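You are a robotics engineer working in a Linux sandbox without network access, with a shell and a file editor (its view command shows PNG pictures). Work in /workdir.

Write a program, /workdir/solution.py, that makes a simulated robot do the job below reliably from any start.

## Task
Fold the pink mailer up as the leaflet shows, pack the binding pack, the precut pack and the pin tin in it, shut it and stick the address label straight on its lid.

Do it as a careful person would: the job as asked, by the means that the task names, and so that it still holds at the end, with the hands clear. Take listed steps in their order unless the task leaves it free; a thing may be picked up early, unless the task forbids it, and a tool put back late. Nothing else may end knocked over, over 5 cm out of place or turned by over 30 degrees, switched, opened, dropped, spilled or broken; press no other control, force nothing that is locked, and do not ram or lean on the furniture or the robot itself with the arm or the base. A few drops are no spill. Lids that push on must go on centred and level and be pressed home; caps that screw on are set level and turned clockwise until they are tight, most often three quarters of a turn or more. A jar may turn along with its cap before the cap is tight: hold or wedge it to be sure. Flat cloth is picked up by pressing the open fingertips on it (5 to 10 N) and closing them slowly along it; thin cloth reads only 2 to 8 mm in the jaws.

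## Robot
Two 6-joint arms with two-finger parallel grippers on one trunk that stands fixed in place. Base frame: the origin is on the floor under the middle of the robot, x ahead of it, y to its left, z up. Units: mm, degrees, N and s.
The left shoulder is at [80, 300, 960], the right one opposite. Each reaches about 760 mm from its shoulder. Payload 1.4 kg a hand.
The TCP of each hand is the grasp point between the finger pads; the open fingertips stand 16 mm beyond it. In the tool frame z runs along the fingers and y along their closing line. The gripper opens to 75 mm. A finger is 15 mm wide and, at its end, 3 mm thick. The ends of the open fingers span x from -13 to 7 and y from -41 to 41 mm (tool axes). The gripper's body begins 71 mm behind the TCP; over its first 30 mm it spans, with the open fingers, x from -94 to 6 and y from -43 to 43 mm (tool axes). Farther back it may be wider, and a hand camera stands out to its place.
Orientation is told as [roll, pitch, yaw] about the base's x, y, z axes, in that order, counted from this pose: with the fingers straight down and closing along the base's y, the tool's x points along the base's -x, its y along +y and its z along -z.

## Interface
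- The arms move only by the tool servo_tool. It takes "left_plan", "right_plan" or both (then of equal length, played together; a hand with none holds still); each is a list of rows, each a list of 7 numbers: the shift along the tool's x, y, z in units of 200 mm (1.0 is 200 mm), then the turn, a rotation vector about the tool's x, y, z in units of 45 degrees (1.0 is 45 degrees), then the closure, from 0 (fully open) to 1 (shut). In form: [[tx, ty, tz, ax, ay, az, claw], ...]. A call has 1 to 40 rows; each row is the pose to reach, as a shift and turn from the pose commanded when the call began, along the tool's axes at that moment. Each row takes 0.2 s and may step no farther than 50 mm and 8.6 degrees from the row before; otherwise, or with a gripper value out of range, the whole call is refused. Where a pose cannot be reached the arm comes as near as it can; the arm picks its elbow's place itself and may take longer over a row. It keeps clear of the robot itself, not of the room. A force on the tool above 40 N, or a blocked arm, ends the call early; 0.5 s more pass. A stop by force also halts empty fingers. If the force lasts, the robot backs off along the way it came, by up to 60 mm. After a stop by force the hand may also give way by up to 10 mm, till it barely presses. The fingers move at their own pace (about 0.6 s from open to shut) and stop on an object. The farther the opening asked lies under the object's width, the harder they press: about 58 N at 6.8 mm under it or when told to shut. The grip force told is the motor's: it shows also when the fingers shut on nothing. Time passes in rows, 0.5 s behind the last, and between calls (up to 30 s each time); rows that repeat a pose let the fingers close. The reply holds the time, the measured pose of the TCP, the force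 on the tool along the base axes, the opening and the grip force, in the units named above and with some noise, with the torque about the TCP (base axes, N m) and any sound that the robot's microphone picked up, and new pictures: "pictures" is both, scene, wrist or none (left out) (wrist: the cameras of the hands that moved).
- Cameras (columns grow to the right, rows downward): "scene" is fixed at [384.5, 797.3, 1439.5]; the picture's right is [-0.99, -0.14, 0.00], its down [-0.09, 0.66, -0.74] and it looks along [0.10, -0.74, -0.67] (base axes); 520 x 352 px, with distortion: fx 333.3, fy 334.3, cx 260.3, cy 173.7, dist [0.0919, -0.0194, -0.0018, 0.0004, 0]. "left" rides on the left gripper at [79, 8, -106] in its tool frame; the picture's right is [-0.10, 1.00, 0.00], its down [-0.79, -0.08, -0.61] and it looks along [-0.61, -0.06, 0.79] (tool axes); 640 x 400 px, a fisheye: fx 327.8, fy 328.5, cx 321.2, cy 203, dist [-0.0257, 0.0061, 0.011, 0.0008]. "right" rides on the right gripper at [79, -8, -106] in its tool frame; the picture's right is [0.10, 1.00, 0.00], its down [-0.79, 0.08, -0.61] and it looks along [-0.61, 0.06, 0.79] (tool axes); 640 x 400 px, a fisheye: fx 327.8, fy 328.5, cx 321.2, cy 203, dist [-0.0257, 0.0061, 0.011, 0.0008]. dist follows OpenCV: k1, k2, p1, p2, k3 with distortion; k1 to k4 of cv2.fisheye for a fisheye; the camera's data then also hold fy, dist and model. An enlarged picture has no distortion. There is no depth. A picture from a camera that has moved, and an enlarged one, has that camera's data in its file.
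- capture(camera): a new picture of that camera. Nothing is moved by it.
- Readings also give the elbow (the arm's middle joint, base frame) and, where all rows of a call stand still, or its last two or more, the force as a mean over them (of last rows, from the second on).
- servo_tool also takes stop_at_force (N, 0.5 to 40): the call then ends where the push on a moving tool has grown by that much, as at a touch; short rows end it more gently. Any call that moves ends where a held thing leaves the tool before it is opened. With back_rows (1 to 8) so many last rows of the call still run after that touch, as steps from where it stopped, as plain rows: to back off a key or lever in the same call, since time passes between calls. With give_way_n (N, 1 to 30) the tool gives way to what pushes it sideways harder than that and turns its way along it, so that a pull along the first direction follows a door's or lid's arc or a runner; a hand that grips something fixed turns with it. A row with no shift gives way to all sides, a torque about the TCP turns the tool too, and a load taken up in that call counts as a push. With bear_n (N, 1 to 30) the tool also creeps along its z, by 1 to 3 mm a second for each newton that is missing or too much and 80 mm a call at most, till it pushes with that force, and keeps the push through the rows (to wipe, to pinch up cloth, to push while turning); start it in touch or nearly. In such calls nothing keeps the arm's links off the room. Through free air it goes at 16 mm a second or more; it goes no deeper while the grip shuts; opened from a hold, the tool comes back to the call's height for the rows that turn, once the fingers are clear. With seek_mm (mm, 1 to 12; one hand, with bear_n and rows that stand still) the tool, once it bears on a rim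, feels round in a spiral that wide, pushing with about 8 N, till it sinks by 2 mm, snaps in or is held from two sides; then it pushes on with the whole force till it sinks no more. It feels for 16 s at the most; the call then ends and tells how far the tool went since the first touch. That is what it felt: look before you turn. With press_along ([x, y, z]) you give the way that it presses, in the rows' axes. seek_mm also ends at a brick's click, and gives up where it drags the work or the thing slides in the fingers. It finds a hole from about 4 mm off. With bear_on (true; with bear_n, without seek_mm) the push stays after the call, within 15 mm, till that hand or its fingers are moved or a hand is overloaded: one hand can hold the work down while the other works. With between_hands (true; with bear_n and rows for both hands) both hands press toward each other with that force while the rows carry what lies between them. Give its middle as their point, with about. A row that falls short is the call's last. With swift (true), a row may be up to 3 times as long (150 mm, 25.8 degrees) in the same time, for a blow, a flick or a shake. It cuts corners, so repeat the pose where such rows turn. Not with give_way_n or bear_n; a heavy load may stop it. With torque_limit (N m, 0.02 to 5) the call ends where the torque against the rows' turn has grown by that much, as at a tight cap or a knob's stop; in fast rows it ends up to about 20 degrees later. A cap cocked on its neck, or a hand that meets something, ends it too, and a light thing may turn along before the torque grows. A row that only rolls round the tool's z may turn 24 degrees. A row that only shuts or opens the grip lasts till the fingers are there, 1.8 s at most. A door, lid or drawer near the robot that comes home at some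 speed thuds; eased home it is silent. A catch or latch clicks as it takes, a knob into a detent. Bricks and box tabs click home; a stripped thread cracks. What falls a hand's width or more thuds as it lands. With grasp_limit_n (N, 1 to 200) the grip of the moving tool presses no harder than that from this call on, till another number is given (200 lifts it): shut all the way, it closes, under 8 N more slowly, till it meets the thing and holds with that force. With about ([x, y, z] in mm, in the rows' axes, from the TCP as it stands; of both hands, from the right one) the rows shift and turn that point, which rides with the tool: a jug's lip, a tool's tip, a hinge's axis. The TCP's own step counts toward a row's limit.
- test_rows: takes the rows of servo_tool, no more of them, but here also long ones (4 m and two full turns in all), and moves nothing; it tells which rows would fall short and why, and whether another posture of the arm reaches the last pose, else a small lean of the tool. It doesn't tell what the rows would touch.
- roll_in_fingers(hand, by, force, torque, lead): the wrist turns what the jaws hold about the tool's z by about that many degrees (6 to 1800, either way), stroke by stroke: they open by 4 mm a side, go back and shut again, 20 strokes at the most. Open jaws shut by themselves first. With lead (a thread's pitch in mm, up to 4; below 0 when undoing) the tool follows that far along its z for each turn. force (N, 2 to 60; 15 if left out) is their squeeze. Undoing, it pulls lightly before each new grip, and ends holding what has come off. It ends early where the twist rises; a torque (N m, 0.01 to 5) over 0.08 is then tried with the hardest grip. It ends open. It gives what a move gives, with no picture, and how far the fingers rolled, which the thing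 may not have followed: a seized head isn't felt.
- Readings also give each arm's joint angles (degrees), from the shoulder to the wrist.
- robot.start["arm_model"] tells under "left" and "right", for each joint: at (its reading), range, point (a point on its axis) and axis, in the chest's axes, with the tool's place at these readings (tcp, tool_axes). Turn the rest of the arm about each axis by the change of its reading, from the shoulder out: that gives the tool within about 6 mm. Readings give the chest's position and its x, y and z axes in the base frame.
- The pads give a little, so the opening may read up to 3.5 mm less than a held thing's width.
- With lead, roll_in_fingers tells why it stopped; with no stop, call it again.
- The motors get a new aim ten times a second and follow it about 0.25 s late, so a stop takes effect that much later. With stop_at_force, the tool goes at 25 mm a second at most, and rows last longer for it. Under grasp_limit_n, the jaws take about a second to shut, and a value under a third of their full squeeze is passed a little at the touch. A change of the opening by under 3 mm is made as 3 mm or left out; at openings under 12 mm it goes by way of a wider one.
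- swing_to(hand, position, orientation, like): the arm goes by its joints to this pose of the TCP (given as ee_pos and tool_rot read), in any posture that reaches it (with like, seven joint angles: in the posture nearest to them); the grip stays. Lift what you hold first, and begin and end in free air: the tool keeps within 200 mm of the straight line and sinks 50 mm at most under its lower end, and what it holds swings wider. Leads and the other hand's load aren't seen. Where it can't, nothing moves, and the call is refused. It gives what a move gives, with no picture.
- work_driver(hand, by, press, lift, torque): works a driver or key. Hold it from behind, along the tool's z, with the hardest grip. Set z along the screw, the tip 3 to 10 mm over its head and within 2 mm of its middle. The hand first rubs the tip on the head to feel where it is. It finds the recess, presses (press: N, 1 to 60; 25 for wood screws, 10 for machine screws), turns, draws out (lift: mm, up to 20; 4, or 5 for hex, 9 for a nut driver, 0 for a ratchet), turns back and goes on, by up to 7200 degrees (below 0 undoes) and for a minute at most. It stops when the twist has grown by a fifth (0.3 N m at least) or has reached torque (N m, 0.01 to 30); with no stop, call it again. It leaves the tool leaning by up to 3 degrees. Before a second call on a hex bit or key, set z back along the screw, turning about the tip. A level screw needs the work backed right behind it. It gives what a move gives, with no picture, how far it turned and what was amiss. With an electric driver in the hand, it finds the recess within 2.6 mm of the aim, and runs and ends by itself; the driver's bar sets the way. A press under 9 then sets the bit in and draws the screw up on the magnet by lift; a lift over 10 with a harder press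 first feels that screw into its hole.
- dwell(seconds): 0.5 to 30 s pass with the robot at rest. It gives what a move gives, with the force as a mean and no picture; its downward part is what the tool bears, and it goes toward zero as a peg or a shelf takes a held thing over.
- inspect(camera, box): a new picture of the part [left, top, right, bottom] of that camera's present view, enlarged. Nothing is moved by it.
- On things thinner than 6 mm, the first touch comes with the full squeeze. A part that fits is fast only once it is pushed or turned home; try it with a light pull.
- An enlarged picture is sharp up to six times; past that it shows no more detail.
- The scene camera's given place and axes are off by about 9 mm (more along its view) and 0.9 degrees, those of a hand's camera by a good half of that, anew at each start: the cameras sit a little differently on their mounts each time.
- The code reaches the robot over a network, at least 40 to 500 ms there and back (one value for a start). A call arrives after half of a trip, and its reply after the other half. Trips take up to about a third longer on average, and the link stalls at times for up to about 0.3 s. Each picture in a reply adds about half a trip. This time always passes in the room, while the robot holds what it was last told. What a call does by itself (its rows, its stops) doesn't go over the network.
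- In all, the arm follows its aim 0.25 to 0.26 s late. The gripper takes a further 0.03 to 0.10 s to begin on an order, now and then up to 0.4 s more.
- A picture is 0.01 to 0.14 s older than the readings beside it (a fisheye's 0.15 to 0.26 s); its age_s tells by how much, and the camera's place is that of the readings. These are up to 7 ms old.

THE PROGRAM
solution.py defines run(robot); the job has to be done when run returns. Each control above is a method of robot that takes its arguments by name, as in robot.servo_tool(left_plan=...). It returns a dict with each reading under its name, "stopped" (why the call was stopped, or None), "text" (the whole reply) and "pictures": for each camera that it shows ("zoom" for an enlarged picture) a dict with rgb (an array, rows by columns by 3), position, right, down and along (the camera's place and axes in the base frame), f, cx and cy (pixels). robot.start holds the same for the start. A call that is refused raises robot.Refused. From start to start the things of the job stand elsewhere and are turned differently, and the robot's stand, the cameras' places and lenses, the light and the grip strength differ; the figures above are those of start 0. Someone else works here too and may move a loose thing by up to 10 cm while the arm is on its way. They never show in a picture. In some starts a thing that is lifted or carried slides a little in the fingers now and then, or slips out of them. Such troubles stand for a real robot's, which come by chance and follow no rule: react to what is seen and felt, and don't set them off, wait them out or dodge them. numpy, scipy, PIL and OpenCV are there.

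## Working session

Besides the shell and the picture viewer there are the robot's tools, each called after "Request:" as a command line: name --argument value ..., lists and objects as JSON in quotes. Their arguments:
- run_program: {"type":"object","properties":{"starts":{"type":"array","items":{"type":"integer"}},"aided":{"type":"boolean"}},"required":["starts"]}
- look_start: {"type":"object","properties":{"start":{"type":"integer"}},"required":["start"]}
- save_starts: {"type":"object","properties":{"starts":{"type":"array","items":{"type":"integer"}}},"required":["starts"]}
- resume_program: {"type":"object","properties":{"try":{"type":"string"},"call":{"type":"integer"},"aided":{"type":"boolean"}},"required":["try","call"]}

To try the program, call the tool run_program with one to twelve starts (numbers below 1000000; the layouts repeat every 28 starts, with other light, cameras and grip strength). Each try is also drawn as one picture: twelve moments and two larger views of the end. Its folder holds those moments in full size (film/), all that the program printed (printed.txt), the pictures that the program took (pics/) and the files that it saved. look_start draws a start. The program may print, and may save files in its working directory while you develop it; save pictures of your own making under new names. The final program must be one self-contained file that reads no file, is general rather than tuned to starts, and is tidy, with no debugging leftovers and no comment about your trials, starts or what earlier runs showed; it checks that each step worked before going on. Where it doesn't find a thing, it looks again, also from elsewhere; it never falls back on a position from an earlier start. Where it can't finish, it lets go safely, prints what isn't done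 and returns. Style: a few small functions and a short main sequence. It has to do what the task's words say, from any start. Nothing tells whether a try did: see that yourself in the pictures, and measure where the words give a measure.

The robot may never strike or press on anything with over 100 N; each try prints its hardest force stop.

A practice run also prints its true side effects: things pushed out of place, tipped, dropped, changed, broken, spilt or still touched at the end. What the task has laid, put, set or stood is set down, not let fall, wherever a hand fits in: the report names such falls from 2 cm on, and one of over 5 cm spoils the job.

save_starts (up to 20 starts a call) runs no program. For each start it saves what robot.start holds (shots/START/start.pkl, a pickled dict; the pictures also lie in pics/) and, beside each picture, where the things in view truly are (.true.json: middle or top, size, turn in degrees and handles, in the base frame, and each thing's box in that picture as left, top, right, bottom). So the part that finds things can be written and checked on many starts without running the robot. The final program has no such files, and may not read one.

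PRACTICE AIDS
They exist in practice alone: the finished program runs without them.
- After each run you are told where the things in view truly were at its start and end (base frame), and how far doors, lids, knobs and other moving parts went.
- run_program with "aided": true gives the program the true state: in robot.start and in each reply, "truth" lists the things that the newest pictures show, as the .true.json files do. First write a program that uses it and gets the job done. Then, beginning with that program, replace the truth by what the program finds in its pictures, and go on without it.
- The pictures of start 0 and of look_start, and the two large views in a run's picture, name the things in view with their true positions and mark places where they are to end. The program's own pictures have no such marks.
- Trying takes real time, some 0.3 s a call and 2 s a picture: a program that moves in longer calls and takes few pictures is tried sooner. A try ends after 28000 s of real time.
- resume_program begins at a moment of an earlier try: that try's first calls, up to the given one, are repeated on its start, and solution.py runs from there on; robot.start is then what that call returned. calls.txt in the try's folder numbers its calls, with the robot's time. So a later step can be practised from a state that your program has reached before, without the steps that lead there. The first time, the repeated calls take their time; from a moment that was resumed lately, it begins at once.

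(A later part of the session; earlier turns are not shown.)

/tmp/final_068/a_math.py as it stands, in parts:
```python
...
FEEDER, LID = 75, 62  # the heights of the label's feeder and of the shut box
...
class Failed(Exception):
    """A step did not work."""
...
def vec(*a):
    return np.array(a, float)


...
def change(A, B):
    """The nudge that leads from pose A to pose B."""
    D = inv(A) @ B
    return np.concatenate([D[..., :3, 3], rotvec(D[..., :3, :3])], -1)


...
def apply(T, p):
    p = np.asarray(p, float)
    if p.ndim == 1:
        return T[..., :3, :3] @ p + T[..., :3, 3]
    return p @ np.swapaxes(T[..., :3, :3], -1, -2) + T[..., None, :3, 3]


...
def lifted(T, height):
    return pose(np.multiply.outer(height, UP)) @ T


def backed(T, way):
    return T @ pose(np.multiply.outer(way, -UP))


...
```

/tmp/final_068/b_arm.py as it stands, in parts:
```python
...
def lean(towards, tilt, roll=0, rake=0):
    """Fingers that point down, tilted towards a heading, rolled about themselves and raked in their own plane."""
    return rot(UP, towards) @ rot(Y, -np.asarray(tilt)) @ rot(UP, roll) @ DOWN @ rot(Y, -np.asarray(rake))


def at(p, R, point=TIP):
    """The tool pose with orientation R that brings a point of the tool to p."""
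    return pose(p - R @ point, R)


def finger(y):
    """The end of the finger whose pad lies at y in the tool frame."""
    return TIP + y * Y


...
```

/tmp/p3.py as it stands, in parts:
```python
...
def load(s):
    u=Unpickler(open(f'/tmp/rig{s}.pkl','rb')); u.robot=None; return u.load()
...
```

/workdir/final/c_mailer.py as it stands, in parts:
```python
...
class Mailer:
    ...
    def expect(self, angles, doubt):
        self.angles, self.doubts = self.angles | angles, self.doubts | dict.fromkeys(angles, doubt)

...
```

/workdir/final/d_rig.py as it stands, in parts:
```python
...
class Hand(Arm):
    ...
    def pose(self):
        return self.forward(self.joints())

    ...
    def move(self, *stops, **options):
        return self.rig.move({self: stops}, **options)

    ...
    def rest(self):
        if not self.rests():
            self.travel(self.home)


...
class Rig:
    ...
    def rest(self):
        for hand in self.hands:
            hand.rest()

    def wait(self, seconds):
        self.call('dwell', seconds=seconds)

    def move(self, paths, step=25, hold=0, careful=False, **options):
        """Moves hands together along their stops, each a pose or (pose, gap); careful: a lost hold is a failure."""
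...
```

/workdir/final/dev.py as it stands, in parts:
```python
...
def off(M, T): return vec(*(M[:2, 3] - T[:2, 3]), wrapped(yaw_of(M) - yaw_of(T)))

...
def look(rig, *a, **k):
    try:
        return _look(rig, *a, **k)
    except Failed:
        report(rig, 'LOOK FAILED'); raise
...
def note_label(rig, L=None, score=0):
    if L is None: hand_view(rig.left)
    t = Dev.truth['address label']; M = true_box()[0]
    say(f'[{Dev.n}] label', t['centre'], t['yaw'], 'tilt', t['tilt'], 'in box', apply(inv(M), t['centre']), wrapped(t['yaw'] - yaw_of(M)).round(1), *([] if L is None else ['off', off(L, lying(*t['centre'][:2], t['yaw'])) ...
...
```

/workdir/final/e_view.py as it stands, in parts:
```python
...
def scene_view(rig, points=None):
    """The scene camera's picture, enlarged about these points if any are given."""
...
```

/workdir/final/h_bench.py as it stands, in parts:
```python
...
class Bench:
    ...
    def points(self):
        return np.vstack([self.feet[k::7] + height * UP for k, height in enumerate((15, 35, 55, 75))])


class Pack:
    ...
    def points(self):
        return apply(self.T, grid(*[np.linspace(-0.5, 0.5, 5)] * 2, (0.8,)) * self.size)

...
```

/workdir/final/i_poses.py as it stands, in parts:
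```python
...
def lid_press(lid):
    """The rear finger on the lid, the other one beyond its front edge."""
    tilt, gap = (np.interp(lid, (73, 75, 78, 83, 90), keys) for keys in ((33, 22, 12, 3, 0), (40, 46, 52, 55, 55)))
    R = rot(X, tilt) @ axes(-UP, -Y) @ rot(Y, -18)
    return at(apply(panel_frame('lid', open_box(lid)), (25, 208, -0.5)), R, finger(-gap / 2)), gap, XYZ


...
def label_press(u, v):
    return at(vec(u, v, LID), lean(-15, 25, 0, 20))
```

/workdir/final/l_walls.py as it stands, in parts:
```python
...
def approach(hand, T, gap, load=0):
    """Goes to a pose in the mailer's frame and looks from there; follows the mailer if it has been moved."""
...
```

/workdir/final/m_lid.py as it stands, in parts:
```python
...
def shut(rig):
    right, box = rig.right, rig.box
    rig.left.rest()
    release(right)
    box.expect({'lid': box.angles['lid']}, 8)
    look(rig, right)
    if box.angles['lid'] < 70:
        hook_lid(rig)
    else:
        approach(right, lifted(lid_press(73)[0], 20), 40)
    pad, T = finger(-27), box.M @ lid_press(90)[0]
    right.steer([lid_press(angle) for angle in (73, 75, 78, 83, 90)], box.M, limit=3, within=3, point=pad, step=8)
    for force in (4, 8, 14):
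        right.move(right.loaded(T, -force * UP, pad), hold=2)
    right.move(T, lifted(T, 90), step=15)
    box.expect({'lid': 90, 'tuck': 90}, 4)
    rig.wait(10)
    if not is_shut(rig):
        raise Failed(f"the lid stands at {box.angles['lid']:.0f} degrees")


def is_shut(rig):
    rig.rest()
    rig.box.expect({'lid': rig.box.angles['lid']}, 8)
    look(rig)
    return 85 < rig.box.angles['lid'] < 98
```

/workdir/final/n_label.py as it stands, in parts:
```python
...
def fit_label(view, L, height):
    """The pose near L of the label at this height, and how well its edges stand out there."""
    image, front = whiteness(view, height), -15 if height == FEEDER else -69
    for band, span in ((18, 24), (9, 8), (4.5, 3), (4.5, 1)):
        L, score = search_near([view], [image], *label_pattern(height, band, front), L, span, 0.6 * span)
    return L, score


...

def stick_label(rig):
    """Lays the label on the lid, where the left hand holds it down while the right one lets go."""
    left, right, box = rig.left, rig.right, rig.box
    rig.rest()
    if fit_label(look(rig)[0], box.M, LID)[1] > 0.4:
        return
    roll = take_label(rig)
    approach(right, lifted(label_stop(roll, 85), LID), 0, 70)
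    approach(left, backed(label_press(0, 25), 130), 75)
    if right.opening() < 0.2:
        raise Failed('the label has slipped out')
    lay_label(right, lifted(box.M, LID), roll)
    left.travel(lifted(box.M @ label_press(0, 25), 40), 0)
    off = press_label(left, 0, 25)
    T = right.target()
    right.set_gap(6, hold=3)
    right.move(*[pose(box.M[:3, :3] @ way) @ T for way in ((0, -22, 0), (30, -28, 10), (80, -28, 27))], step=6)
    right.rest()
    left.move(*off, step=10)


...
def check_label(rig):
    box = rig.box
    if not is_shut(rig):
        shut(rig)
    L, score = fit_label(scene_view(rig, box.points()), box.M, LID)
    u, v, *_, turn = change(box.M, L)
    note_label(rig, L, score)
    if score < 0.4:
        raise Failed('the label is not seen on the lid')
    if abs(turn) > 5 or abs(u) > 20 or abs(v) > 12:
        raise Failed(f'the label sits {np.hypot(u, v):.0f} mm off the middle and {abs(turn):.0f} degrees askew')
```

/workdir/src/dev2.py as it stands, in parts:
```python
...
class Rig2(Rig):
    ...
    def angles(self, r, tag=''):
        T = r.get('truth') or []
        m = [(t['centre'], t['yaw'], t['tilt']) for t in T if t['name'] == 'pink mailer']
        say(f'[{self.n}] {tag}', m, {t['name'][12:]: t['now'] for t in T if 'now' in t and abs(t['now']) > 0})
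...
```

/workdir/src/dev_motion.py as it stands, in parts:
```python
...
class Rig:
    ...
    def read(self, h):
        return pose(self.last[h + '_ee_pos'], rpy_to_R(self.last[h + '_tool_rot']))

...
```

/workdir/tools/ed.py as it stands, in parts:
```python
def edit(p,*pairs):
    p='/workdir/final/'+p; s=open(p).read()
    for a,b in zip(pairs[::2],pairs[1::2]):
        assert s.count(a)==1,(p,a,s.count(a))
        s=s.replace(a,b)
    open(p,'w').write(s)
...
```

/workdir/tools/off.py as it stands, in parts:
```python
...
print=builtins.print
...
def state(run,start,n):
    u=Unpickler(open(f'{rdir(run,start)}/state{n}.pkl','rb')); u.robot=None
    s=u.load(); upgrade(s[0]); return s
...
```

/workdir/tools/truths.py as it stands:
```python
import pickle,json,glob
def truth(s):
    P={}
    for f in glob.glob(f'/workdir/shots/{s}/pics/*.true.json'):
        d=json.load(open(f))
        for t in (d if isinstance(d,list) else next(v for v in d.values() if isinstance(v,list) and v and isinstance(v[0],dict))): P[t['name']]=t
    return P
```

```bash
cd /workdir && cat > /tmp/s3.py <<'E'
exec(open('/workdir/tools/off.py').read())
for d in sorted(glob.glob('runs/07[0-7]_start*')):
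    run,st=int(d[5:8]),int(d.split('start')[1])
    if not os.path.exists(d+'/out.txt'): continue
    L=open(d+'/out.txt').read().splitlines()
    cps=[int(l.split('call ')[1].split()[0]) for l in L if l.startswith('== ') and 'done' in l and 'left wing' in l and 'room' not in l]
    if not cps: continue
    log=pickle.load(open(d+'/log.pkl','rb'))[0]
    rig=state(run,st,cps[0])[0]
    out=[]
    for w in [e[0] for e in log if e[1]=='dwell' and e[2]['seconds']==10][:2]:
        zs=[]
        for e in log:
            if w-4<=e[0]<=w-2 and 'left_ee_pos' in e[3]:
                rig.reply=e[3]; zs.append(apply(rig.right.pose(),finger(-27))[2]-apply(rig.box.M@lid_press(90)[0],finger(-27))[2])
        out.append(np.round(zs,1).tolist())
    print(run,st,out,end='; ')
E
python3 /tmp/s3.py
```

```text
70 0 [[-4.1, -6.2, -8.0]]; 70 10 [[-4.9, -7.4, -9.0]]; 70 11 [[-4.9, -7.5, -9.0]]; 70 12 [[-4.2, -6.4, -7.8]]; 70 15 [[-3.7, -7.9, -9.0]]; 70 17 [[-3.5, -4.5, -5.3]]; 70 26 [[-2.4, -7.2, -7.9]]; 70 3 [[-2.7, -5.0, -6.4]]; 70 5 [[-4.1, -6.7, -7.3]]; 70 7 [[-3.6, -5.2, -6.9]]; 70 8 [[-3.5, -6.0, -7.2]]; 70 9 [[-0.0, -1.8, -3.4], [-4.2, -7.2, -8.3]]; 71 18 [[-0.2, -1.6, -2.9], [-6.2, -7.1, -7.7]]; 71 21 [[-0.2, -1.0, -2.2], [-4.1, -6.6, -7.1]]; 71 22 [[-3.7, -4.9, -6.6]]; 71 24 [[-4.4, -5.8, -6.5]]; 71 26 [[-3.6, -7.6, -8.2]]; 71 3 [[-3.7, -4.7, -5.9]]; 71 7 [[-0.0, -1.4, -3.1], [-5.5, -6.6, -8.0]]; 71 8 [[-3.9, -5.2, -6.1]]; 72 0 [[-2.5, -6.5, -7.8]]; 72 11 [[-4.6, -8.3, -9.6]]; 72 21 [[-4.4, -5.9, -6.6]]; 72 27 [[-3.1, -4.1, -6.0]]; 72 29 [[-4.9, -5.6, -6.9]]; 72 30 [[-4.6, -5.7, -6.4]]; 72 44 [[-3.9, -5.1, -6.2]]; 72 47 [[-3.3, -8.6, -9.0]]; 72 53 [[-4.6, -7.2, -8.2]]; 72 7 [[-3.7, -6.1, -7.3]]; 72 9 [[-3.9, -7.0, -8.4]]; 77 31 [[-3.7, -5.0, -6.4]]; 77 33 [[-5.3, -5.9, -6.7]]; 77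 36 [[-3.3, -4.3, -5.1], [-3.6, -4.1, -5.2]]; 77 38 [[-4.6, -6.1, -7.1]]; 77 40 [[-4.1, -6.8, -8.2]]; 77 43 [[-3.5, -5.6, -7.0]]; 77 45 [[-3.6, -6.2, -7.0]]; 77 46 [[-2.6, -6.2, -6.5]]; 77 47 [[-4.1, -7.9, -8.2]]; 77 50 [[-2.6, -5.1, -6.5]]; 77 52 [[-4.8, -5.3, -6.3]]; 77 54 [[-3.2, -5.1, -5.9]]; 
```

```bash
cd /workdir && cat > /tmp/ed1.py <<'E'
exec(open('tools/ed.py').read())
edit('m_lid.py','''    right.move(T, lifted(T, 90), step=15)
    box.expect({'lid': 90, 'tuck': 90}, 4)
    rig.wait(10)
    if not is_shut(rig):
        raise Failed(f"the lid stands at {box.angles['lid']:.0f} degrees")


def is_shut(rig):
    rig.rest()
    rig.box.expect({'lid': rig.box.angles['lid']}, 8)
    look(rig)
    return 85 < rig.box.angles['lid'] < 98
''','''    left_open = (apply(right.pose(), pad) - apply(T, pad))[2] > 2
    right.move(T, lifted(T, 90), step=15)
    box.expect({'lid': 90, 'tuck': 90}, 4)
    rig.wait(10)
    if left_open:
        raise Failed('the lid does not go home')
    if has_sprung_up(rig):
        raise Failed('the lid has sprung up again')
    box.expect({'lid': 90}, 2)


def has_sprung_up(rig):
    rig.rest()
    rig.box.expect({'lid': rig.box.angles['lid']}, 8)
    look(rig)
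    return rig.box.angles['lid'] < 80
''')
edit('m_lid.py','left_open = (','jammed = (','if left_open:','if jammed:')
edit('n_label.py','''def stick_label(rig):''','''def label_on_lid(rig):
    """The label's pose on the lid, seen from above; None if it is not there."""
    views = approach(rig.left, OVER_LID, 75)
    L, score = fit_label(views[1], rig.box.M, LID)
    note_label(rig, L, score)
    rig.left.rest()
    return L if score > 0.4 else None


def stick_label(rig):''',
'''    if fit_label(look(rig)[0], box.M, LID)[1] > 0.4:
        return
''','''    if label_on_lid(rig) is not None:
        return
''',
'approach(left, backed(label_press(0, 25), 130), 75)','approach(left, OVER_LID, 75)',
'''    box = rig.box
    if not is_shut(rig):
        shut(rig)
    L, score = fit_label(scene_view(rig, box.points()), box.M, LID)
    u, v, *_, turn = change(box.M, L)
    note_label(rig, L, score)
    if score < 0.4:
        raise Failed('the label is not seen on the lid')
''','''    if has_sprung_up(rig):
        shut(rig)
    L = label_on_lid(rig)
    if L is None:
        raise Failed('the label is not seen on the lid')
    u, v, *_, turn = change(rig.box.M, L)
''')
edit('i_poses.py','''    return at(vec(u, v, LID), lean(-15, 25, 0, 20))
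''','''    return at(vec(u, v, LID), lean(-15, 25, 0, 20))


OVER_LID = backed(label_press(0, 25), 130)
''')
E
python3 /tmp/ed1.py && tools/b.sh exp/f0.py; grep -n "^LID\|LID =\|LID,.*=" final/*.py; grep "== 1[5678]" runs/077_start47/out.txt runs/077_start36/out.txt; ls runs/077_start47/*.pkl | head -30; grep -n "" runs/077_start47/calls.txt | sed -n '905,915p'
```

```text
final/a_math.py:17:FEEDER, LID = 75, 62  # the heights of the label's feeder and of the shut box
final/i_poses.py:157:OVER_LID = backed(label_press(0, 25), 130)
runs/077_start47/out.txt:== 15 fold the left wing done: call 840 t=1595 cpu=58 mem=214
runs/077_start47/out.txt:== 16 shut the lid done: call 912 t=1744 cpu=64 mem=214
runs/077_start47/out.txt:== 17 stick the label on done: call 984 t=1875 cpu=70 mem=214
runs/077_start47/out.txt:== 18 press the label down done: call 1012 t=1937 cpu=72 mem=214
runs/077_start36/out.txt:== 15 fold the left wing done: call 787 t=1454 cpu=44 mem=214
runs/077_start47/log.pkl
runs/077_start47/state1012.pkl
runs/077_start47/state117.pkl
runs/077_start47/state155.pkl
runs/077_start47/state177.pkl
runs/077_start47/state200.pkl
runs/077_start47/state221.pkl
runs/077_start47/state364.pkl
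runs/077_start47/state450.pkl
runs/077_start47/state533.pkl
runs/077_start47/state630.pkl
runs/077_start47/state664.pkl
runs/077_start47/state694.pkl
runs/077_start47/state721.pkl
runs/077_start47/state763.pkl
runs/077_start47/state789.pkl
runs/077_start47/state791.pkl
runs/077_start47/state840.pkl
runs/077_start47/state912.pkl
runs/077_start47/state984.pkl
905:905 1725.1 s servo_tool
906:906 1725.9 s swing_to
907:907 1733.2 s servo_tool
908:908 1734.0 s swing_to
909:909 1735.2 s servo_tool
910:910 1735.3 s capture
911:911 1742.7 s servo_tool
912:912 1743.5 s swing_to
913:913 1747.3 s inspect
914:914 1747.5 s capture
915:915 1755.7 s servo_tool
```

```bash
cd /workdir; cat tools/final.sh; tools/final.sh; wc solution.py; cat final/a_math.py final/b_arm.py
```

```text
#!/bin/bash
# clean build: final parts without the dev hooks
cd /workdir; cat final/[a-z]_*.py | grep -vE '^\s*note_(tip|peak|look|label)\(' > solution.py; python3 -m pyflakes solution.py; python3 -c "import solution"; grep -n "note_\|Dev\b\|truth" solution.py; wc -l solution.py
2300 solution.py
  2300  12772 101225 solution.py
"""Folds a flat mailer into a box, packs it, shuts it and labels it.

Lengths are in mm, angles in degrees and forces in N. A pose is a 4 x 4 matrix. The mailer's own frame has its
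origin under the middle of its floor, u to its right and v towards its lid.
"""
import contextlib
import functools
import itertools

import cv2
import numpy as np
from scipy.optimize import least_squares
from scipy.spatial import cKDTree
from scipy.spatial.transform import Rotation

TABLE = 740.0
FEEDER, LID = 75, 62  # the heights of the label's feeder and of the shut box
X, Y, UP = XYZ = np.eye(3)
EYE = np.eye(4)
DOWN = np.diag([-1.0, 1.0, -1.0])


class Failed(Exception):
    """A step did not work."""


# ---------------------------------------------------------------- poses

def vec(*a):
    return np.array(a, float)


def norm(v):
    return np.linalg.norm(v, axis=-1)


def unit(v):
    return np.asarray(v, float) / np.maximum(norm(v), 1e-9)[..., None]


def sin(deg):
    return np.sin(np.radians(deg))


def cos(deg):
    return np.cos(np.radians(deg))


def heading(v):
    return np.degrees(np.arctan2(v[..., 1], v[..., 0]))


def wrapped(deg, period=360):
    return (deg + period / 2) % period - period / 2


def rot(axis, deg):
    x, y, z = axis
    K = np.array([[0, -z, y], [z, 0, -x], [-y, x, 0]])
    deg = np.asarray(deg, float)[..., None, None]
    return XYZ + sin(deg) * K + (1 - cos(deg)) * (K @ K)


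def rotvec(R):
    return np.degrees(Rotation.from_matrix(R).as_rotvec())


def pose(p=(0, 0, 0), R=XYZ):
    p = np.asarray(p, float)
    T = np.zeros(np.broadcast_shapes(p.shape[:-1], R.shape[:-2]) + (4, 4))
    T[..., :3, :3], T[..., :3, 3], T[..., 3, 3] = R, p, 1
    return T


def nudge(x):
    """The pose that shifts by x[:3] and turns by the rotation vector x[3:]."""
    return pose(x[..., :3], Rotation.from_rotvec(np.radians(x[..., 3:6])).as_matrix())


def change(A, B):
    """The nudge that leads from pose A to pose B."""
    D = inv(A) @ B
    return np.concatenate([D[..., :3, 3], rotvec(D[..., :3, :3])], -1)


def inv(T):
    return np.linalg.inv(T)


def apply(T, p):
    p = np.asarray(p, float)
    if p.ndim == 1:
        return T[..., :3, :3] @ p + T[..., :3, 3]
    return p @ np.swapaxes(T[..., :3, :3], -1, -2) + T[..., None, :3, 3]


def about(p, axis, deg):
    R = rot(axis, deg)
    return pose(p - R @ np.asarray(p, float), R)


def lying(x, y, yaw):
    """The pose of a thing on the table."""
    return pose(np.stack(np.broadcast_arrays(x, y, TABLE), -1), rot(UP, yaw))


def yaw_of(T):
    return heading(T[..., :2, 0])


def between(A, B, t, centre=(0, 0, 0)):
    """Part of the way from A to B, with the given point on a straight line."""
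    C = pose(centre)
    return A @ C @ nudge(np.multiply.outer(t, change(A @ C, B @ C))) @ inv(C)


def lifted(T, height):
    return pose(np.multiply.outer(height, UP)) @ T


def backed(T, way):
    return T @ pose(np.multiply.outer(way, -UP))


def grid(*ranges):
    return np.stack(np.meshgrid(*ranges, indexing='ij'), -1).reshape(-1, len(ranges))


# ---------------------------------------------------------------- the arms' geometry

TIP = vec(1, 0, 18)
WRIST = vec(-44, 0, -166.3)
Q_LOW = vec(-148, -88, 2, -88, 2, -118)
Q_HIGH = vec(173, 118, 175, 88, 178, 118)
Q_MIDDLE = vec(35, 35, 90, 45, 90, 0)
STIFFNESS = vec(80, 80, 80, 15, 10, 10)
# Balls (centre, radius) that cover the hand, in the tool frame, and the arm's links, with all joints at zero.
HAND_BALLS = np.array([
    (0, 0, 8, 9), (-20, 0, -30, 18), (-10, 30, -70, 15), (-10, -30, -70, 15), (-85, 32, -68, 14), (-85, -32, -68, 14),
    (-48, 25, -70, 18), (-48, -25, -70, 18), (-44, 0, -110, 29), (82, 0, -120, 22), (35, 0, -112, 12), (*WRIST, 33)])
LINK_BALLS = np.array([
    (-15, 0, 1543, 28), (-50, 0, 1543, 32), (-50, 0, 1518, 32), (20, 14, 1473, 36), (20, -14, 1473, 36),
    (32, 0, 1420, 30), (46, 0, 1362, 30), (63, 0, 1294, 32), (80, 0, 1224, 42), (80, 0, 1140, 36), (80, 0, 1060, 36)])
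BALL_LINKS = [3, 3, 3, 3, 3, 2, 2, 2, 2, 1, 1]
RADII = np.r_[HAND_BALLS[:, 3], LINK_BALLS[:, 3]]


def axes(z, y):
    """The orientation with this z axis and its y axis nearest to y."""
    x = unit(np.cross(y, z))
    return np.column_stack([x, np.cross(unit(z), x), unit(z)])


def lean(towards, tilt, roll=0, rake=0):
    """Fingers that point down, tilted towards a heading, rolled about themselves and raked in their own plane."""
    return rot(UP, towards) @ rot(Y, -np.asarray(tilt)) @ rot(UP, roll) @ DOWN @ rot(Y, -np.asarray(rake))


def at(p, R, point=TIP):
    """The tool pose with orientation R that brings a point of the tool to p."""
    return pose(p - R @ point, R)


def finger(y):
    """The end of the finger whose pad lies at y in the tool frame."""
    return TIP + y * Y


class Arm:
    """Kinematics of one arm; side is 1 for the left and -1 for the right."""

    def __init__(self, side):
        self.side, self.trunk = side, EYE
        self.mount = vec(0, 300 * side, 0)
        self.points = self.mount + [(60, 0, 919), (80, 0, 960), (80, 0, 1224), (20, 0, 1469), (20, 0, 1543), (20, 0, 1543)]
        self.axes = np.array([-side * UP, Y, Y, Y, -side * X, Y])
        self.tool = pose((64, 133.7 * side, 1543), rot(X, 90 * side))

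    def links(self, q):
        turns = [about(p, a, q[..., k]) for k, (p, a) in enumerate(zip(self.points, self.axes))]
        return self.trunk @ np.stack(list(itertools.accumulate(turns, np.matmul)), -3)

    def forward(self, q):
        return self.links(q)[..., 5, :, :] @ self.tool

    def solve(self, T):
        """The joint angles for a tool pose, and their margin to the limits (below 0: out of reach)."""
        T = inv(self.trunk) @ T
        w = apply(T, WRIST) - self.mount - (60, 0, 960)
        turn = heading(w)
        R = rot(UP, -turn) @ T[..., :3, :3]
        pitch = heading(R[..., [2, 0], 2])
        out = np.hypot(w[..., 0], w[..., 1]) - 20 - 74 * sin(pitch)
        up = w[..., 2] - 74 * cos(pitch)
        span, upper, fore, crook = np.hypot(out, up), 264.0, 252.24, 13.76
        bend = np.degrees(np.arccos(np.clip((span ** 2 - upper ** 2 - fore ** 2) / (2 * upper * fore), -1, 1)))
        shoulder = np.degrees(np.arctan2(out, up) - np.arctan2(fore * sin(bend), upper + fore * cos(bend)))
        swivel = np.degrees(np.arccos(np.clip(-self.side * R[..., 1, 2], -1, 1)))
        roll = self.side * heading((rot(Y, -pitch) @ R)[..., 0, :2])
        q = np.stack([-self.side * turn, shoulder, bend + crook, wrapped(pitch - shoulder - bend - crook), swivel, roll], -1)
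        return q, np.minimum(self.margin(q), (upper + fore - 6 - span) / 2)

    def margin(self, q):
        return np.minimum(q - Q_LOW, Q_HIGH - q).min(-1)

    def balls(self, q):
        links = self.links(q)
        centres = np.c_[LINK_BALLS[:, :3] + self.mount, np.ones(len(LINK_BALLS))]
        arm = (links[..., BALL_LINKS, :3, :] @ centres[:, :, None])[..., 0]
        return np.concatenate([apply(links[..., 5, :, :] @ self.tool, HAND_BALLS[:, :3]), arm], -2)

    def jacobian(self, q, point):
        """How a point of the tool moves with each joint, in mm per radian."""
        links = self.links(q)
        axis = (links[:, :3, :3] @ self.axes[:, :, None])[..., 0]
        origin = (links[:, :3, :3] @ self.points[:, :, None])[..., 0] + links[:, :3, 3]
        return np.cross(axis, apply(links[5] @ self.tool, point) - origin)

    def loaded(self, T, force, point=TIP):
        """The pose to aim at so that the soft arm, with its tool at T, pushes with this force."""
        q = self.solve(T)[0]
        return self.forward(q + np.degrees(self.jacobian(q, point) @ force / 1000 / STIFFNESS))

    def compliance(self, T, point):
        J = self.jacobian(self.solve(T)[0], point)
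        return J.T @ (J / STIFFNESS[:, None]) / 1000


def stand_gap(shapes):
    """How far the arm stays from the robot's stand: a slab, with a post under each end."""
    x, y, z = np.moveaxis(shapes, -1, 0)
    return (np.hypot(np.maximum(x - 160, 0), np.maximum(z - 875, np.maximum(815 - z, 0) * (abs(y) < 320))) - RADII).min((-1, -2))


def arm_gap(a, b):
    return (norm(a[..., :, None, :] - b[..., None, :, :]) - RADII[:, None] - RADII).min((-1, -2, -3))
python3.13: No module named pyflakes
```

```bash
cd /workdir && cat final/h_bench.py final/k_packs.py
```

```text
# ---------------------------------------------------------------- seeing the table and the packs

CELL = 4


def level(xs, ys, z=TABLE):
    """A grid of points at one height, with a row for each x."""
    return grid(xs, ys, [z]).reshape(len(xs), len(ys), 3)


def front_edge(views, xs, ys, slopes):
    """The line x = a + b y along which the light table gives way to the dark floor."""
    drop, points = 0, level(xs, ys)
    for view in views:
        on, off = (view.plan(view.light, points + d * X) for d in (1.5, -1.5))
        bare = view.plan(view.open * (view.pink < PINK), points + 6 * X) * (view.plan(view.open, points - 6 * X) < 0.1)
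        drop = drop + bare * (off > 0) * np.maximum(on - off, 0) / view.bright
    rows = np.clip(np.arange(len(xs))[:, None] + np.rint(slopes[:, None, None] * ys).astype(int), 0, len(xs) - 1)
    scores = cv2.GaussianBlur(drop[rows, np.arange(len(ys))].sum(2), (5, 1), 1)
    slope, x = np.unravel_index(scores.argmax(), scores.shape)
    return vec(xs[x], slopes[slope])


def plain(view, points):
    """Whether the view shows bare table or flat card at the points."""
    colour = cv2.blur(view.plan(view.colour, points), (2, 2))
    contrast = cv2.morphologyEx(colour, cv2.MORPH_GRADIENT, np.ones((3, 3))).max(2) / (colour.mean(2) + 20)
    good = (contrast < 0.09) & (view.plan(view.open, points) > 0.9) & (view.plan(view.blue, points) > -0.45)
    return cv2.erode(np.uint8(good), np.ones((3, 3))) > 0


class Bench:
    """The table: its front edge, its left end and the outline of what stands on it."""

    def __init__(self, views, loose):
        self.edge = front_edge(views, np.arange(150, 420), np.arange(-400, 400, 5), np.linspace(-0.05, 0.05, 21))
        self.frame = lying(self.edge[0], 0, -np.degrees(self.edge[1]))
        self.end = self.find_end(views)
        cells = apply(self.frame, level(np.arange(50, 560, CELL), np.arange(-600, 680, CELL), 0))
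        taken = ~np.any([plain(view, cells) for view in views], 0) & (abs(self.inside(cells)[1]) > 24)
        taken &= cKDTree(loose[:, :2]).query(cells[..., :2])[0] > 22
        self.feet = cells[cv2.erode(np.uint8(taken), np.ones((3, 3))) > 0]
        self.tree = cKDTree(self.feet[:, :2])

    def find_end(self, views):
        """The dark seam between the table and the bench beside it."""
        ys = np.arange(180, 620, 2)
        points, seam = apply(self.frame, level(np.arange(20, 380, 10), ys, 0)), 0
        for view in views:
            light = [view.plan(view.light, points + d * Y) for d in (0, 12, -12)]
            seam = seam + np.clip((np.minimum(*light[1:]) - light[0]) / view.bright, 0, 0.4).sum(0)
        return ys[seam.argmax()]

    def add_feeder(self, L):
        """Puts the feeder's own outline, with the label's free end, in the place of its rough one."""
        parts = (range(-60, 61, CELL), range(-21, 100, CELL)), (range(-30, 31, CELL), range(-45, -21, CELL))
        feeder = apply(L, np.vstack([grid(*part, [0]) for part in parts]))
        self.feet = np.vstack([self.feet[cKDTree(feeder).query(self.feet)[0] > 30], feeder])
        self.tree = cKDTree(self.feet[:, :2])

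    def inside(self, points):
        """How far the points lie from the table's front edge and from its left end."""
        local = apply(inv(self.frame), points)
        return local[..., 0], self.end - local[..., 1]

    def room(self, points):
        return np.minimum(self.tree.query(points[..., :2], distance_upper_bound=100)[0], 100)

    def points(self):
        return np.vstack([self.feet[k::7] + height * UP for k, height in enumerate((15, 35, 55, 75))])


class Pack:
    """One of the things to pack: its size, a test for its hue and, once seen, its pose."""

    def __init__(self, name, size, hue, coloured_sides, side, slot, across, rake):
        self.name, self.size, self.hue, self.T = name, vec(*size), hue, None
        self.side, self.slot, self.across, self.rake = side, slot, across, rake
        self.corners = grid((-0.47, 0.47), (-0.46, 0.46), (0.9, 0.3) if coloured_sides else (1,)) * size

    def shows(self, view):
        return np.float32(self.hue(view)) * view.clear

    def points(self):
        return apply(self.T, grid(*[np.linspace(-0.5, 0.5, 5)] * 2, (0.8,)) * self.size)

    def width(self, grasp):
        return abs(grasp[..., :2, 1]) @ self.size[:2]

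    def spot(self, views, centre=(490, 60), span=(290, 570)):
        """Where the views show most of the pack's colour, within a span of the centre; None if they show none."""
        points = level(*(np.arange(c - s, c + s, CELL) for c, s in zip(centre, span)), TABLE + 14)
        shown = sum(view.plan(self.shows(view), points) for view in views)
        share = cv2.blur(shown, (17, 17), borderType=cv2.BORDER_CONSTANT)
        if share.max() > 0.04:
            return np.average(points, (0, 1), shown * (norm(points - points.reshape(-1, 3)[share.argmax()]) < 110))

    def find(self, views, *region):
        """Fits the pack's outline to that of its colour in the views; returns whether it fits."""
        ways, spot = rot(UP, np.arange(0, 360, 15))[:, 0], self.spot(views, *region)
        if spot is None:
            return False
        points = level(*(np.arange(c - 85, c + 85) for c in spot[:2]), TABLE + self.size[2])
        eyes, extents = [], []
        for view in views:
            mask = cv2.morphologyEx(view.plan(self.shows(view), points), cv2.MORPH_OPEN, np.ones((3, 3))) > 0.5
            if mask.sum() > 300:
                eyes.append(view.T[:3, 3])
                extents.append((points[mask] @ ways.T).max(0))
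        if not eyes:
            return False
        eyes = np.array(eyes)[:, None]

        def misfit(x):
            corners = apply(lying(*x), self.corners)
            seen = eyes + (corners - eyes) * (points[0, 0, 2] - eyes[..., 2:]) / (corners - eyes)[..., 2:]
            return ((seen @ ways.T).max(1) - extents).ravel()

        fit = min((least_squares(misfit, (*spot[:2], yaw), loss='soft_l1', f_scale=1.5) for yaw in range(0, 180, 30)),
                  key=lambda result: result.cost)
        miss = np.percentile(abs(fit.fun).reshape(len(eyes), -1), 80, 1).min()
        if miss < 7:
            before = 0 if self.T is None else yaw_of(self.T)
            self.T = lying(*fit.x[:2], before + wrapped(fit.x[2] - before, 90 if self.size[0] == self.size[1] else 180))
        return miss < 7


def is_blue(view):
    return (view.blue > 0.2) & (view.red < 0.03)


def is_yellow(view):
    return (view.blue < -0.45) & (view.red > 0.05) & (view.red < -view.blue)


def is_teal(view):
    return (view.red < -0.17) & (view.blue < 0.12)


def new_packs():
    """The packs, each with its hand, its slot (u, v, the hand's heading), the headings to take it at and the rake."""
    return [Pack('binding pack', (80, 40, 16), is_blue, True, -1, (8, 4, 90), (0, 180), 20),
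            Pack('pin tin', (60, 36, 16), is_yellow, True, 1, (52.5, 2, 0), (90, 270), 26),
            Pack('precut pack', (52, 52, 17), is_teal, False, 1, (-46.5, 2, 0), (0, 90, 180, 270), 10)]


def close_view(rig, spot):
    """A view of a spot of the table from whichever hand gets over it best."""
    poses, things = backed(at(spot, lean(*grid(range(0, 360, 30), (0, 15, 30)).T)), 140), rig.things()
    scores = np.array([ease(hand, poses, 75, things) for hand in rig.hands])
    hand = rig.hands[scores.max(1).argmax()]
    hand.other.rest()
    hand.travel(poses[scores.max(0).argmax()], 75)
    return hand_view(hand)


def find_pack(rig, pack, views=()):
    """Looks for a pack all over the table: in these views, then in new ones, and from near by where its colour shows."""
    if views and pack.find(views):
        return
    for view in overviews(rig):
        spot = pack.spot([view])
        if spot is not None and (pack.find([view]) or pack.find([close_view(rig, spot)], spot, (130, 130))):
            return
    raise Failed(f'the {pack.name} was not found')


def survey(rig):
    views = list(overviews(rig))
    for pack in rig.packs:
        find_pack(rig, pack, views)
    rig.bench = Bench(views, np.vstack([thing.points() for thing in (rig.box, *rig.packs)]))
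    rig.bench.add_feeder(find_label(rig))
    rig.rest()


# ---------------------------------------------------------------- moving the packs

def grasps(headings, rakes):
    """Tool poses in a pack's frame."""
    return at(7 * UP, lean(*grid(headings, rakes).T))


def grasp_ease(hand, pack, T, grasp):
    things, gap = hand.rig.things(pack), min(pack.width(grasp) + 20, 75)
    return np.min([ease(hand, backed(T @ grasp, way), gap, things) for way in (0, 90)], 0)


def packing_ease(rig, pack, T):
    """How well the pack can be taken from these poses in the way it goes into the box."""
    return np.max([grasp_ease(rig.hand(pack.side), pack, T, G) for G in grasps(pack.across, [pack.rake])], 0)


def pick(hand, pack, grasp):
    rig, width = hand.rig, pack.width(grasp)
    hand.travel(backed(pack.T @ grasp, 90), min(width + 20, 75))
    expected = pack.T
    if not pack.find([hand_view(hand)], pack.T[:2, 3], (150, 150)):
        find_pack(rig, pack)
    if norm(change(expected, pack.T)) > 25:
        raise Failed(f'the {pack.name} has been moved')
    T = pack.T @ grasp
    hand.reach(backed(T, 25), 3)
    hand.reach(T)
    put_back, pack.T = functools.partial(put_on_table, hand, pack, grasp, pack.T), None
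    if not width - 6 < hand.pinch(12) < width + 3:
        raise Failed(f'the {pack.name} is not between the fingers')
    hand.load = put_back
    hand.move(backed(T, 25), backed(T, 55), step=20, careful=True)


def put(hand, pack, grasp, T, off):
    """Sets the pack down at T; off gives the poses on the way there and back."""
    width = pack.width(grasp)
    hand.reach(off(T @ grasp, 25), 3, careful=True)
    if hand.opening() < width - 6:
        raise Failed(f'the {pack.name} has slipped out')
    hand.reach(lifted(T @ grasp, 1))
    hand.set_gap(width + 6)
    hand.load = None
    hand.move(off(T @ grasp, 100), step=20)


def put_on_table(hand, pack, grasp, T):
    hand.travel(backed(T @ grasp, 55), load=45)
    put(hand, pack, grasp, T, backed)
    pack.T = T
    if not pack.find([hand_view(hand)], T[:2, 3], (80, 80)):
        find_pack(hand.rig, pack)


def free_room(rig, pack, places, busy):
    """How far a pack at these places stays from the busy points, other things and the table's edges."""
    front, left = rig.bench.inside(places)
    others = [other.points() for other in rig.loose_packs() if other is not pack]
    away = cKDTree(np.vstack([busy, *others])[:, :2]).query(places[..., :2])[0]
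    return np.min([away, rig.bench.room(places), front + 15, abs(left) + 20], 0) - norm(pack.size[:2]) / 2


def park(rig, pack, busy):
    """Moves a pack to where it is out of the way and easy to take."""
    if pack.T is None:
        find_pack(rig, pack)
    if min(free_room(rig, pack, pack.T[:3, 3], busy) / 25, packing_ease(rig, pack, pack.T)) > 0.6:
        return
    places = grid(range(220, 720, 20), range(-560, 640, 20), [TABLE])
    room = np.minimum(free_room(rig, pack, places, busy) / 25, 1.5)
    roomy = room >= min(1, np.sort(room)[-60])
    T = lying(*places[roomy, :2].T[..., None], np.arange(0, 360, 30))
    worth = np.minimum(room[roomy, None], packing_ease(rig, pack, T))
    worth = np.minimum(worth, 1.5) - norm(T[..., :3, 3] - pack.T[:3, 3]) / 1000
    order = np.argsort(-worth, None)[:300]
    T, worth, options = T.reshape(-1, 4, 4)[order], worth.ravel()[order], []
    for hand, grasp in itertools.product(rig.hands, grasps(range(0, 360, 90), (0, 15, 30, 45))):
        if pack.width(grasp) < 62:
            scores = np.minimum(grasp_ease(hand, pack, T, grasp), min(grasp_ease(hand, pack, pack.T, grasp), 1.5))
            scores = np.minimum(scores, worth) + 0.1 * (scores + worth) - pack.width(grasp) / 500
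            options.append((scores.max(), hand, grasp, T[scores.argmax()]))
    _, hand, grasp, goal = max(options, key=lambda option: option[0])
    hand.other.rest()
    pick(hand, pack, grasp)
    put_on_table(hand, pack, grasp, goal)


def move_aside(rig, pack):
    """Moves a pack out of the way of the blank and the hands."""
    spaces = [STAGES[name].space(rig, M) for name, M in rig.places.items()]
    swept = apply(drag_path(rig, rig.places['front'], ()), SURFACE[::3]).reshape(-1, 3)
    park(rig, pack, np.vstack([*spaces, swept]))


# ---------------------------------------------------------------- dragging the flat blank

DRAG_SPOTS = np.array([(s * u, v, 0) for s in (1, -1) for u, v in (
    (190, 0), (124, 30), (124, -30), (115, 86), (115, -86), (110, 185), (50, -90), (50, 205), (50, 150), (50, 90),
    (50, 262), (60, 30), (60, -30), (15, 0))])


def drag_path(rig, goal, packs):
    """Poses that lead the mailer to the goal, in a bow round whatever stands on the table."""
    tree = cKDTree(np.vstack([rig.bench.feet] + [pack.points() for pack in packs])[:, :2])
    outline = placed(folded(rig.box.angles), RIM_PANEL[::5], RIM[::5])
    first, last, t = rig.box.M @ pose(HEART), goal @ pose(HEART), np.linspace(0, 1, 25)[:, None]
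    turn, best = wrapped(yaw_of(last) - yaw_of(first)), (np.inf, None)
    for *bow, turn in grid(*[range(-120, 121, 40)] * 2, (turn, turn - 360 * np.sign(turn))):
        hearts = first[:3, 3] * (1 - t) + last[:3, 3] * t + vec(*bow, 0) * np.minimum(1.5 * sin(180 * t), 1)
        path = lying(*hearts[:, :2].T, yaw_of(first) + turn * t[:, 0]) @ pose(-HEART)
        rim = apply(path, outline)
        room = tree.query(rim[..., :2], distance_upper_bound=25)[0].min(1)
        room = np.min([room, rig.bench.inside(hearts)[0] - 70, 590 - hearts[:, 0]], 0)
        way = np.r_[0, norm(np.diff(rim, axis=0)).max(1).cumsum()]
        wanted = np.minimum(np.minimum(room[0] + 0.15 * way, room[-1] + 0.15 * (way[-1] - way)), 25)
        best = min(best, (way[-1] + 40 * np.maximum(wanted - room, 0).mean(), path), key=lambda tried: tried[0])
    return best[1]


def drag_tracks(rig, path):
    """How well the hands can follow two spots of the blank along a path, their common tilt, and the spots' tracks."""
    tracks, things, options = np.swapaxes(apply(path, DRAG_SPOTS), 0, 1), rig.things(rig.box), []
    apart, span = (tracks[:, None, :, 1] - tracks[:, :, 1]).min(2), norm(DRAG_SPOTS[:, None] - DRAG_SPOTS)
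    for tilt in (-3, 10, 22):
        poses = [at(tracks, lean(-25 * hand.side, tilt)) for hand in rig.hands]
        scores = [np.minimum(ease(hand, T, 0, things) - 0.3, (rig.bench.inside(tracks)[0] - 15) / 20).min(1)
                  for hand, T in zip(rig.hands, poses)]
        worth = np.minimum(np.minimum(np.minimum.outer(*scores), (apart - 110) / 30), 1)
        pairs = np.unravel_index(np.argsort(-worth - span / 500, None)[:60], worth.shape)
        gaps = arm_gap(*(hand.shapes(hand.solve(T[k])[0]) for hand, T, k in zip(rig.hands, poses, pairs))).min(1)
        worth = np.minimum(worth[pairs], gaps / 25)
        best = (worth + span[pairs] / 500).argmax()
        options.append((worth[best] - tilt / 60, tilt, {hand: tracks[k[best]] for hand, k in zip(rig.hands, pairs)}))
    return max(options, key=lambda option: option[0])


def drag(rig, tilt, tracks):
    """Drags the blank with the shut fingers of both hands, pressed on it, along their tracks."""
    aims, count = {hand: track[0] for hand, track in tracks.items()}, len(tracks[rig.left])
    bear = {'bear_n': 1.5, 'press_along': (lean(0, tilt).T @ -UP).tolist()}

    def above(hand, height):
        return at(aims[hand] + height * UP, lean(-25 * hand.side, tilt))

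    def go(heights, **options):
        rig.move({hand: [above(hand, height) for height in heights] for hand in rig.hands}, **options)

    def tip(hand):
        return apply(hand.pose(), TIP) * (1, 1, 0) + TABLE * UP

    for hand in sorted(rig.hands, key=lambda hand: hand.side * (tip(hand) - aims[hand])[1]):
        hand.travel(above(hand, 50), 0)
    go((15, 0), step=15)
    go((0,), hold=5, **bear)
    tracks = {hand: track + tip(hand) - track[0] for hand, track in tracks.items()}
    for k in range(1, count + 7):
        lags = {hand: track[min(k, count - 1)] - tip(hand) for hand, track in tracks.items()}
        if k >= count and max(map(norm, lags.values())) < 4:
            break
        aims = {hand: aims[hand] + lag * min(0.8, 35 / (norm(lag) + 1e-9)) for hand, lag in lags.items()}
        go((0,), step=4, hold=1, **bear)
    aims = {hand: tip(hand) for hand in rig.hands}
    go((5, 60), step=15)
    for hand in rig.hands:
        hand.settle()


def drag_to_edge(rig):
    """Drags the blank, stroke by stroke, to where its front wall can be raised."""
    stage, goal = STAGES['front'], rig.places['front']
    enough = min(stage.ease(rig, goal), 1) - 0.6
    for count in range(10):
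        look(rig)
        if stage.ease(rig, rig.box.M) > enough - count / 30 and overhanging(rig.bench, rig.box.M) > 0.4:
            return
        path = drag_path(rig, goal, rig.loose_packs())
        way = np.r_[0, norm(np.diff(apply(path, DRAG_SPOTS[[1, 16]]), axis=0)).max(1).cumsum()]
        strokes = []
        for length in np.minimum(way[-1], (200, 130, 70)):
            part = path[abs(way - np.linspace(0, length, int(length / 30) + 2)[:, None]).argmin(1)]
            worth, *stroke = drag_tracks(rig, np.array([*part[:-1], between(part[0], part[-1], 1.1, HEART)]))
            strokes.append((worth + length / 300, stroke, part[-1]))
        _, stroke, end = max(strokes, key=lambda option: option[0])
        drag(rig, *stroke)
        rig.box.M = end
    raise Failed('the blank could not be dragged to the edge of the table')
```

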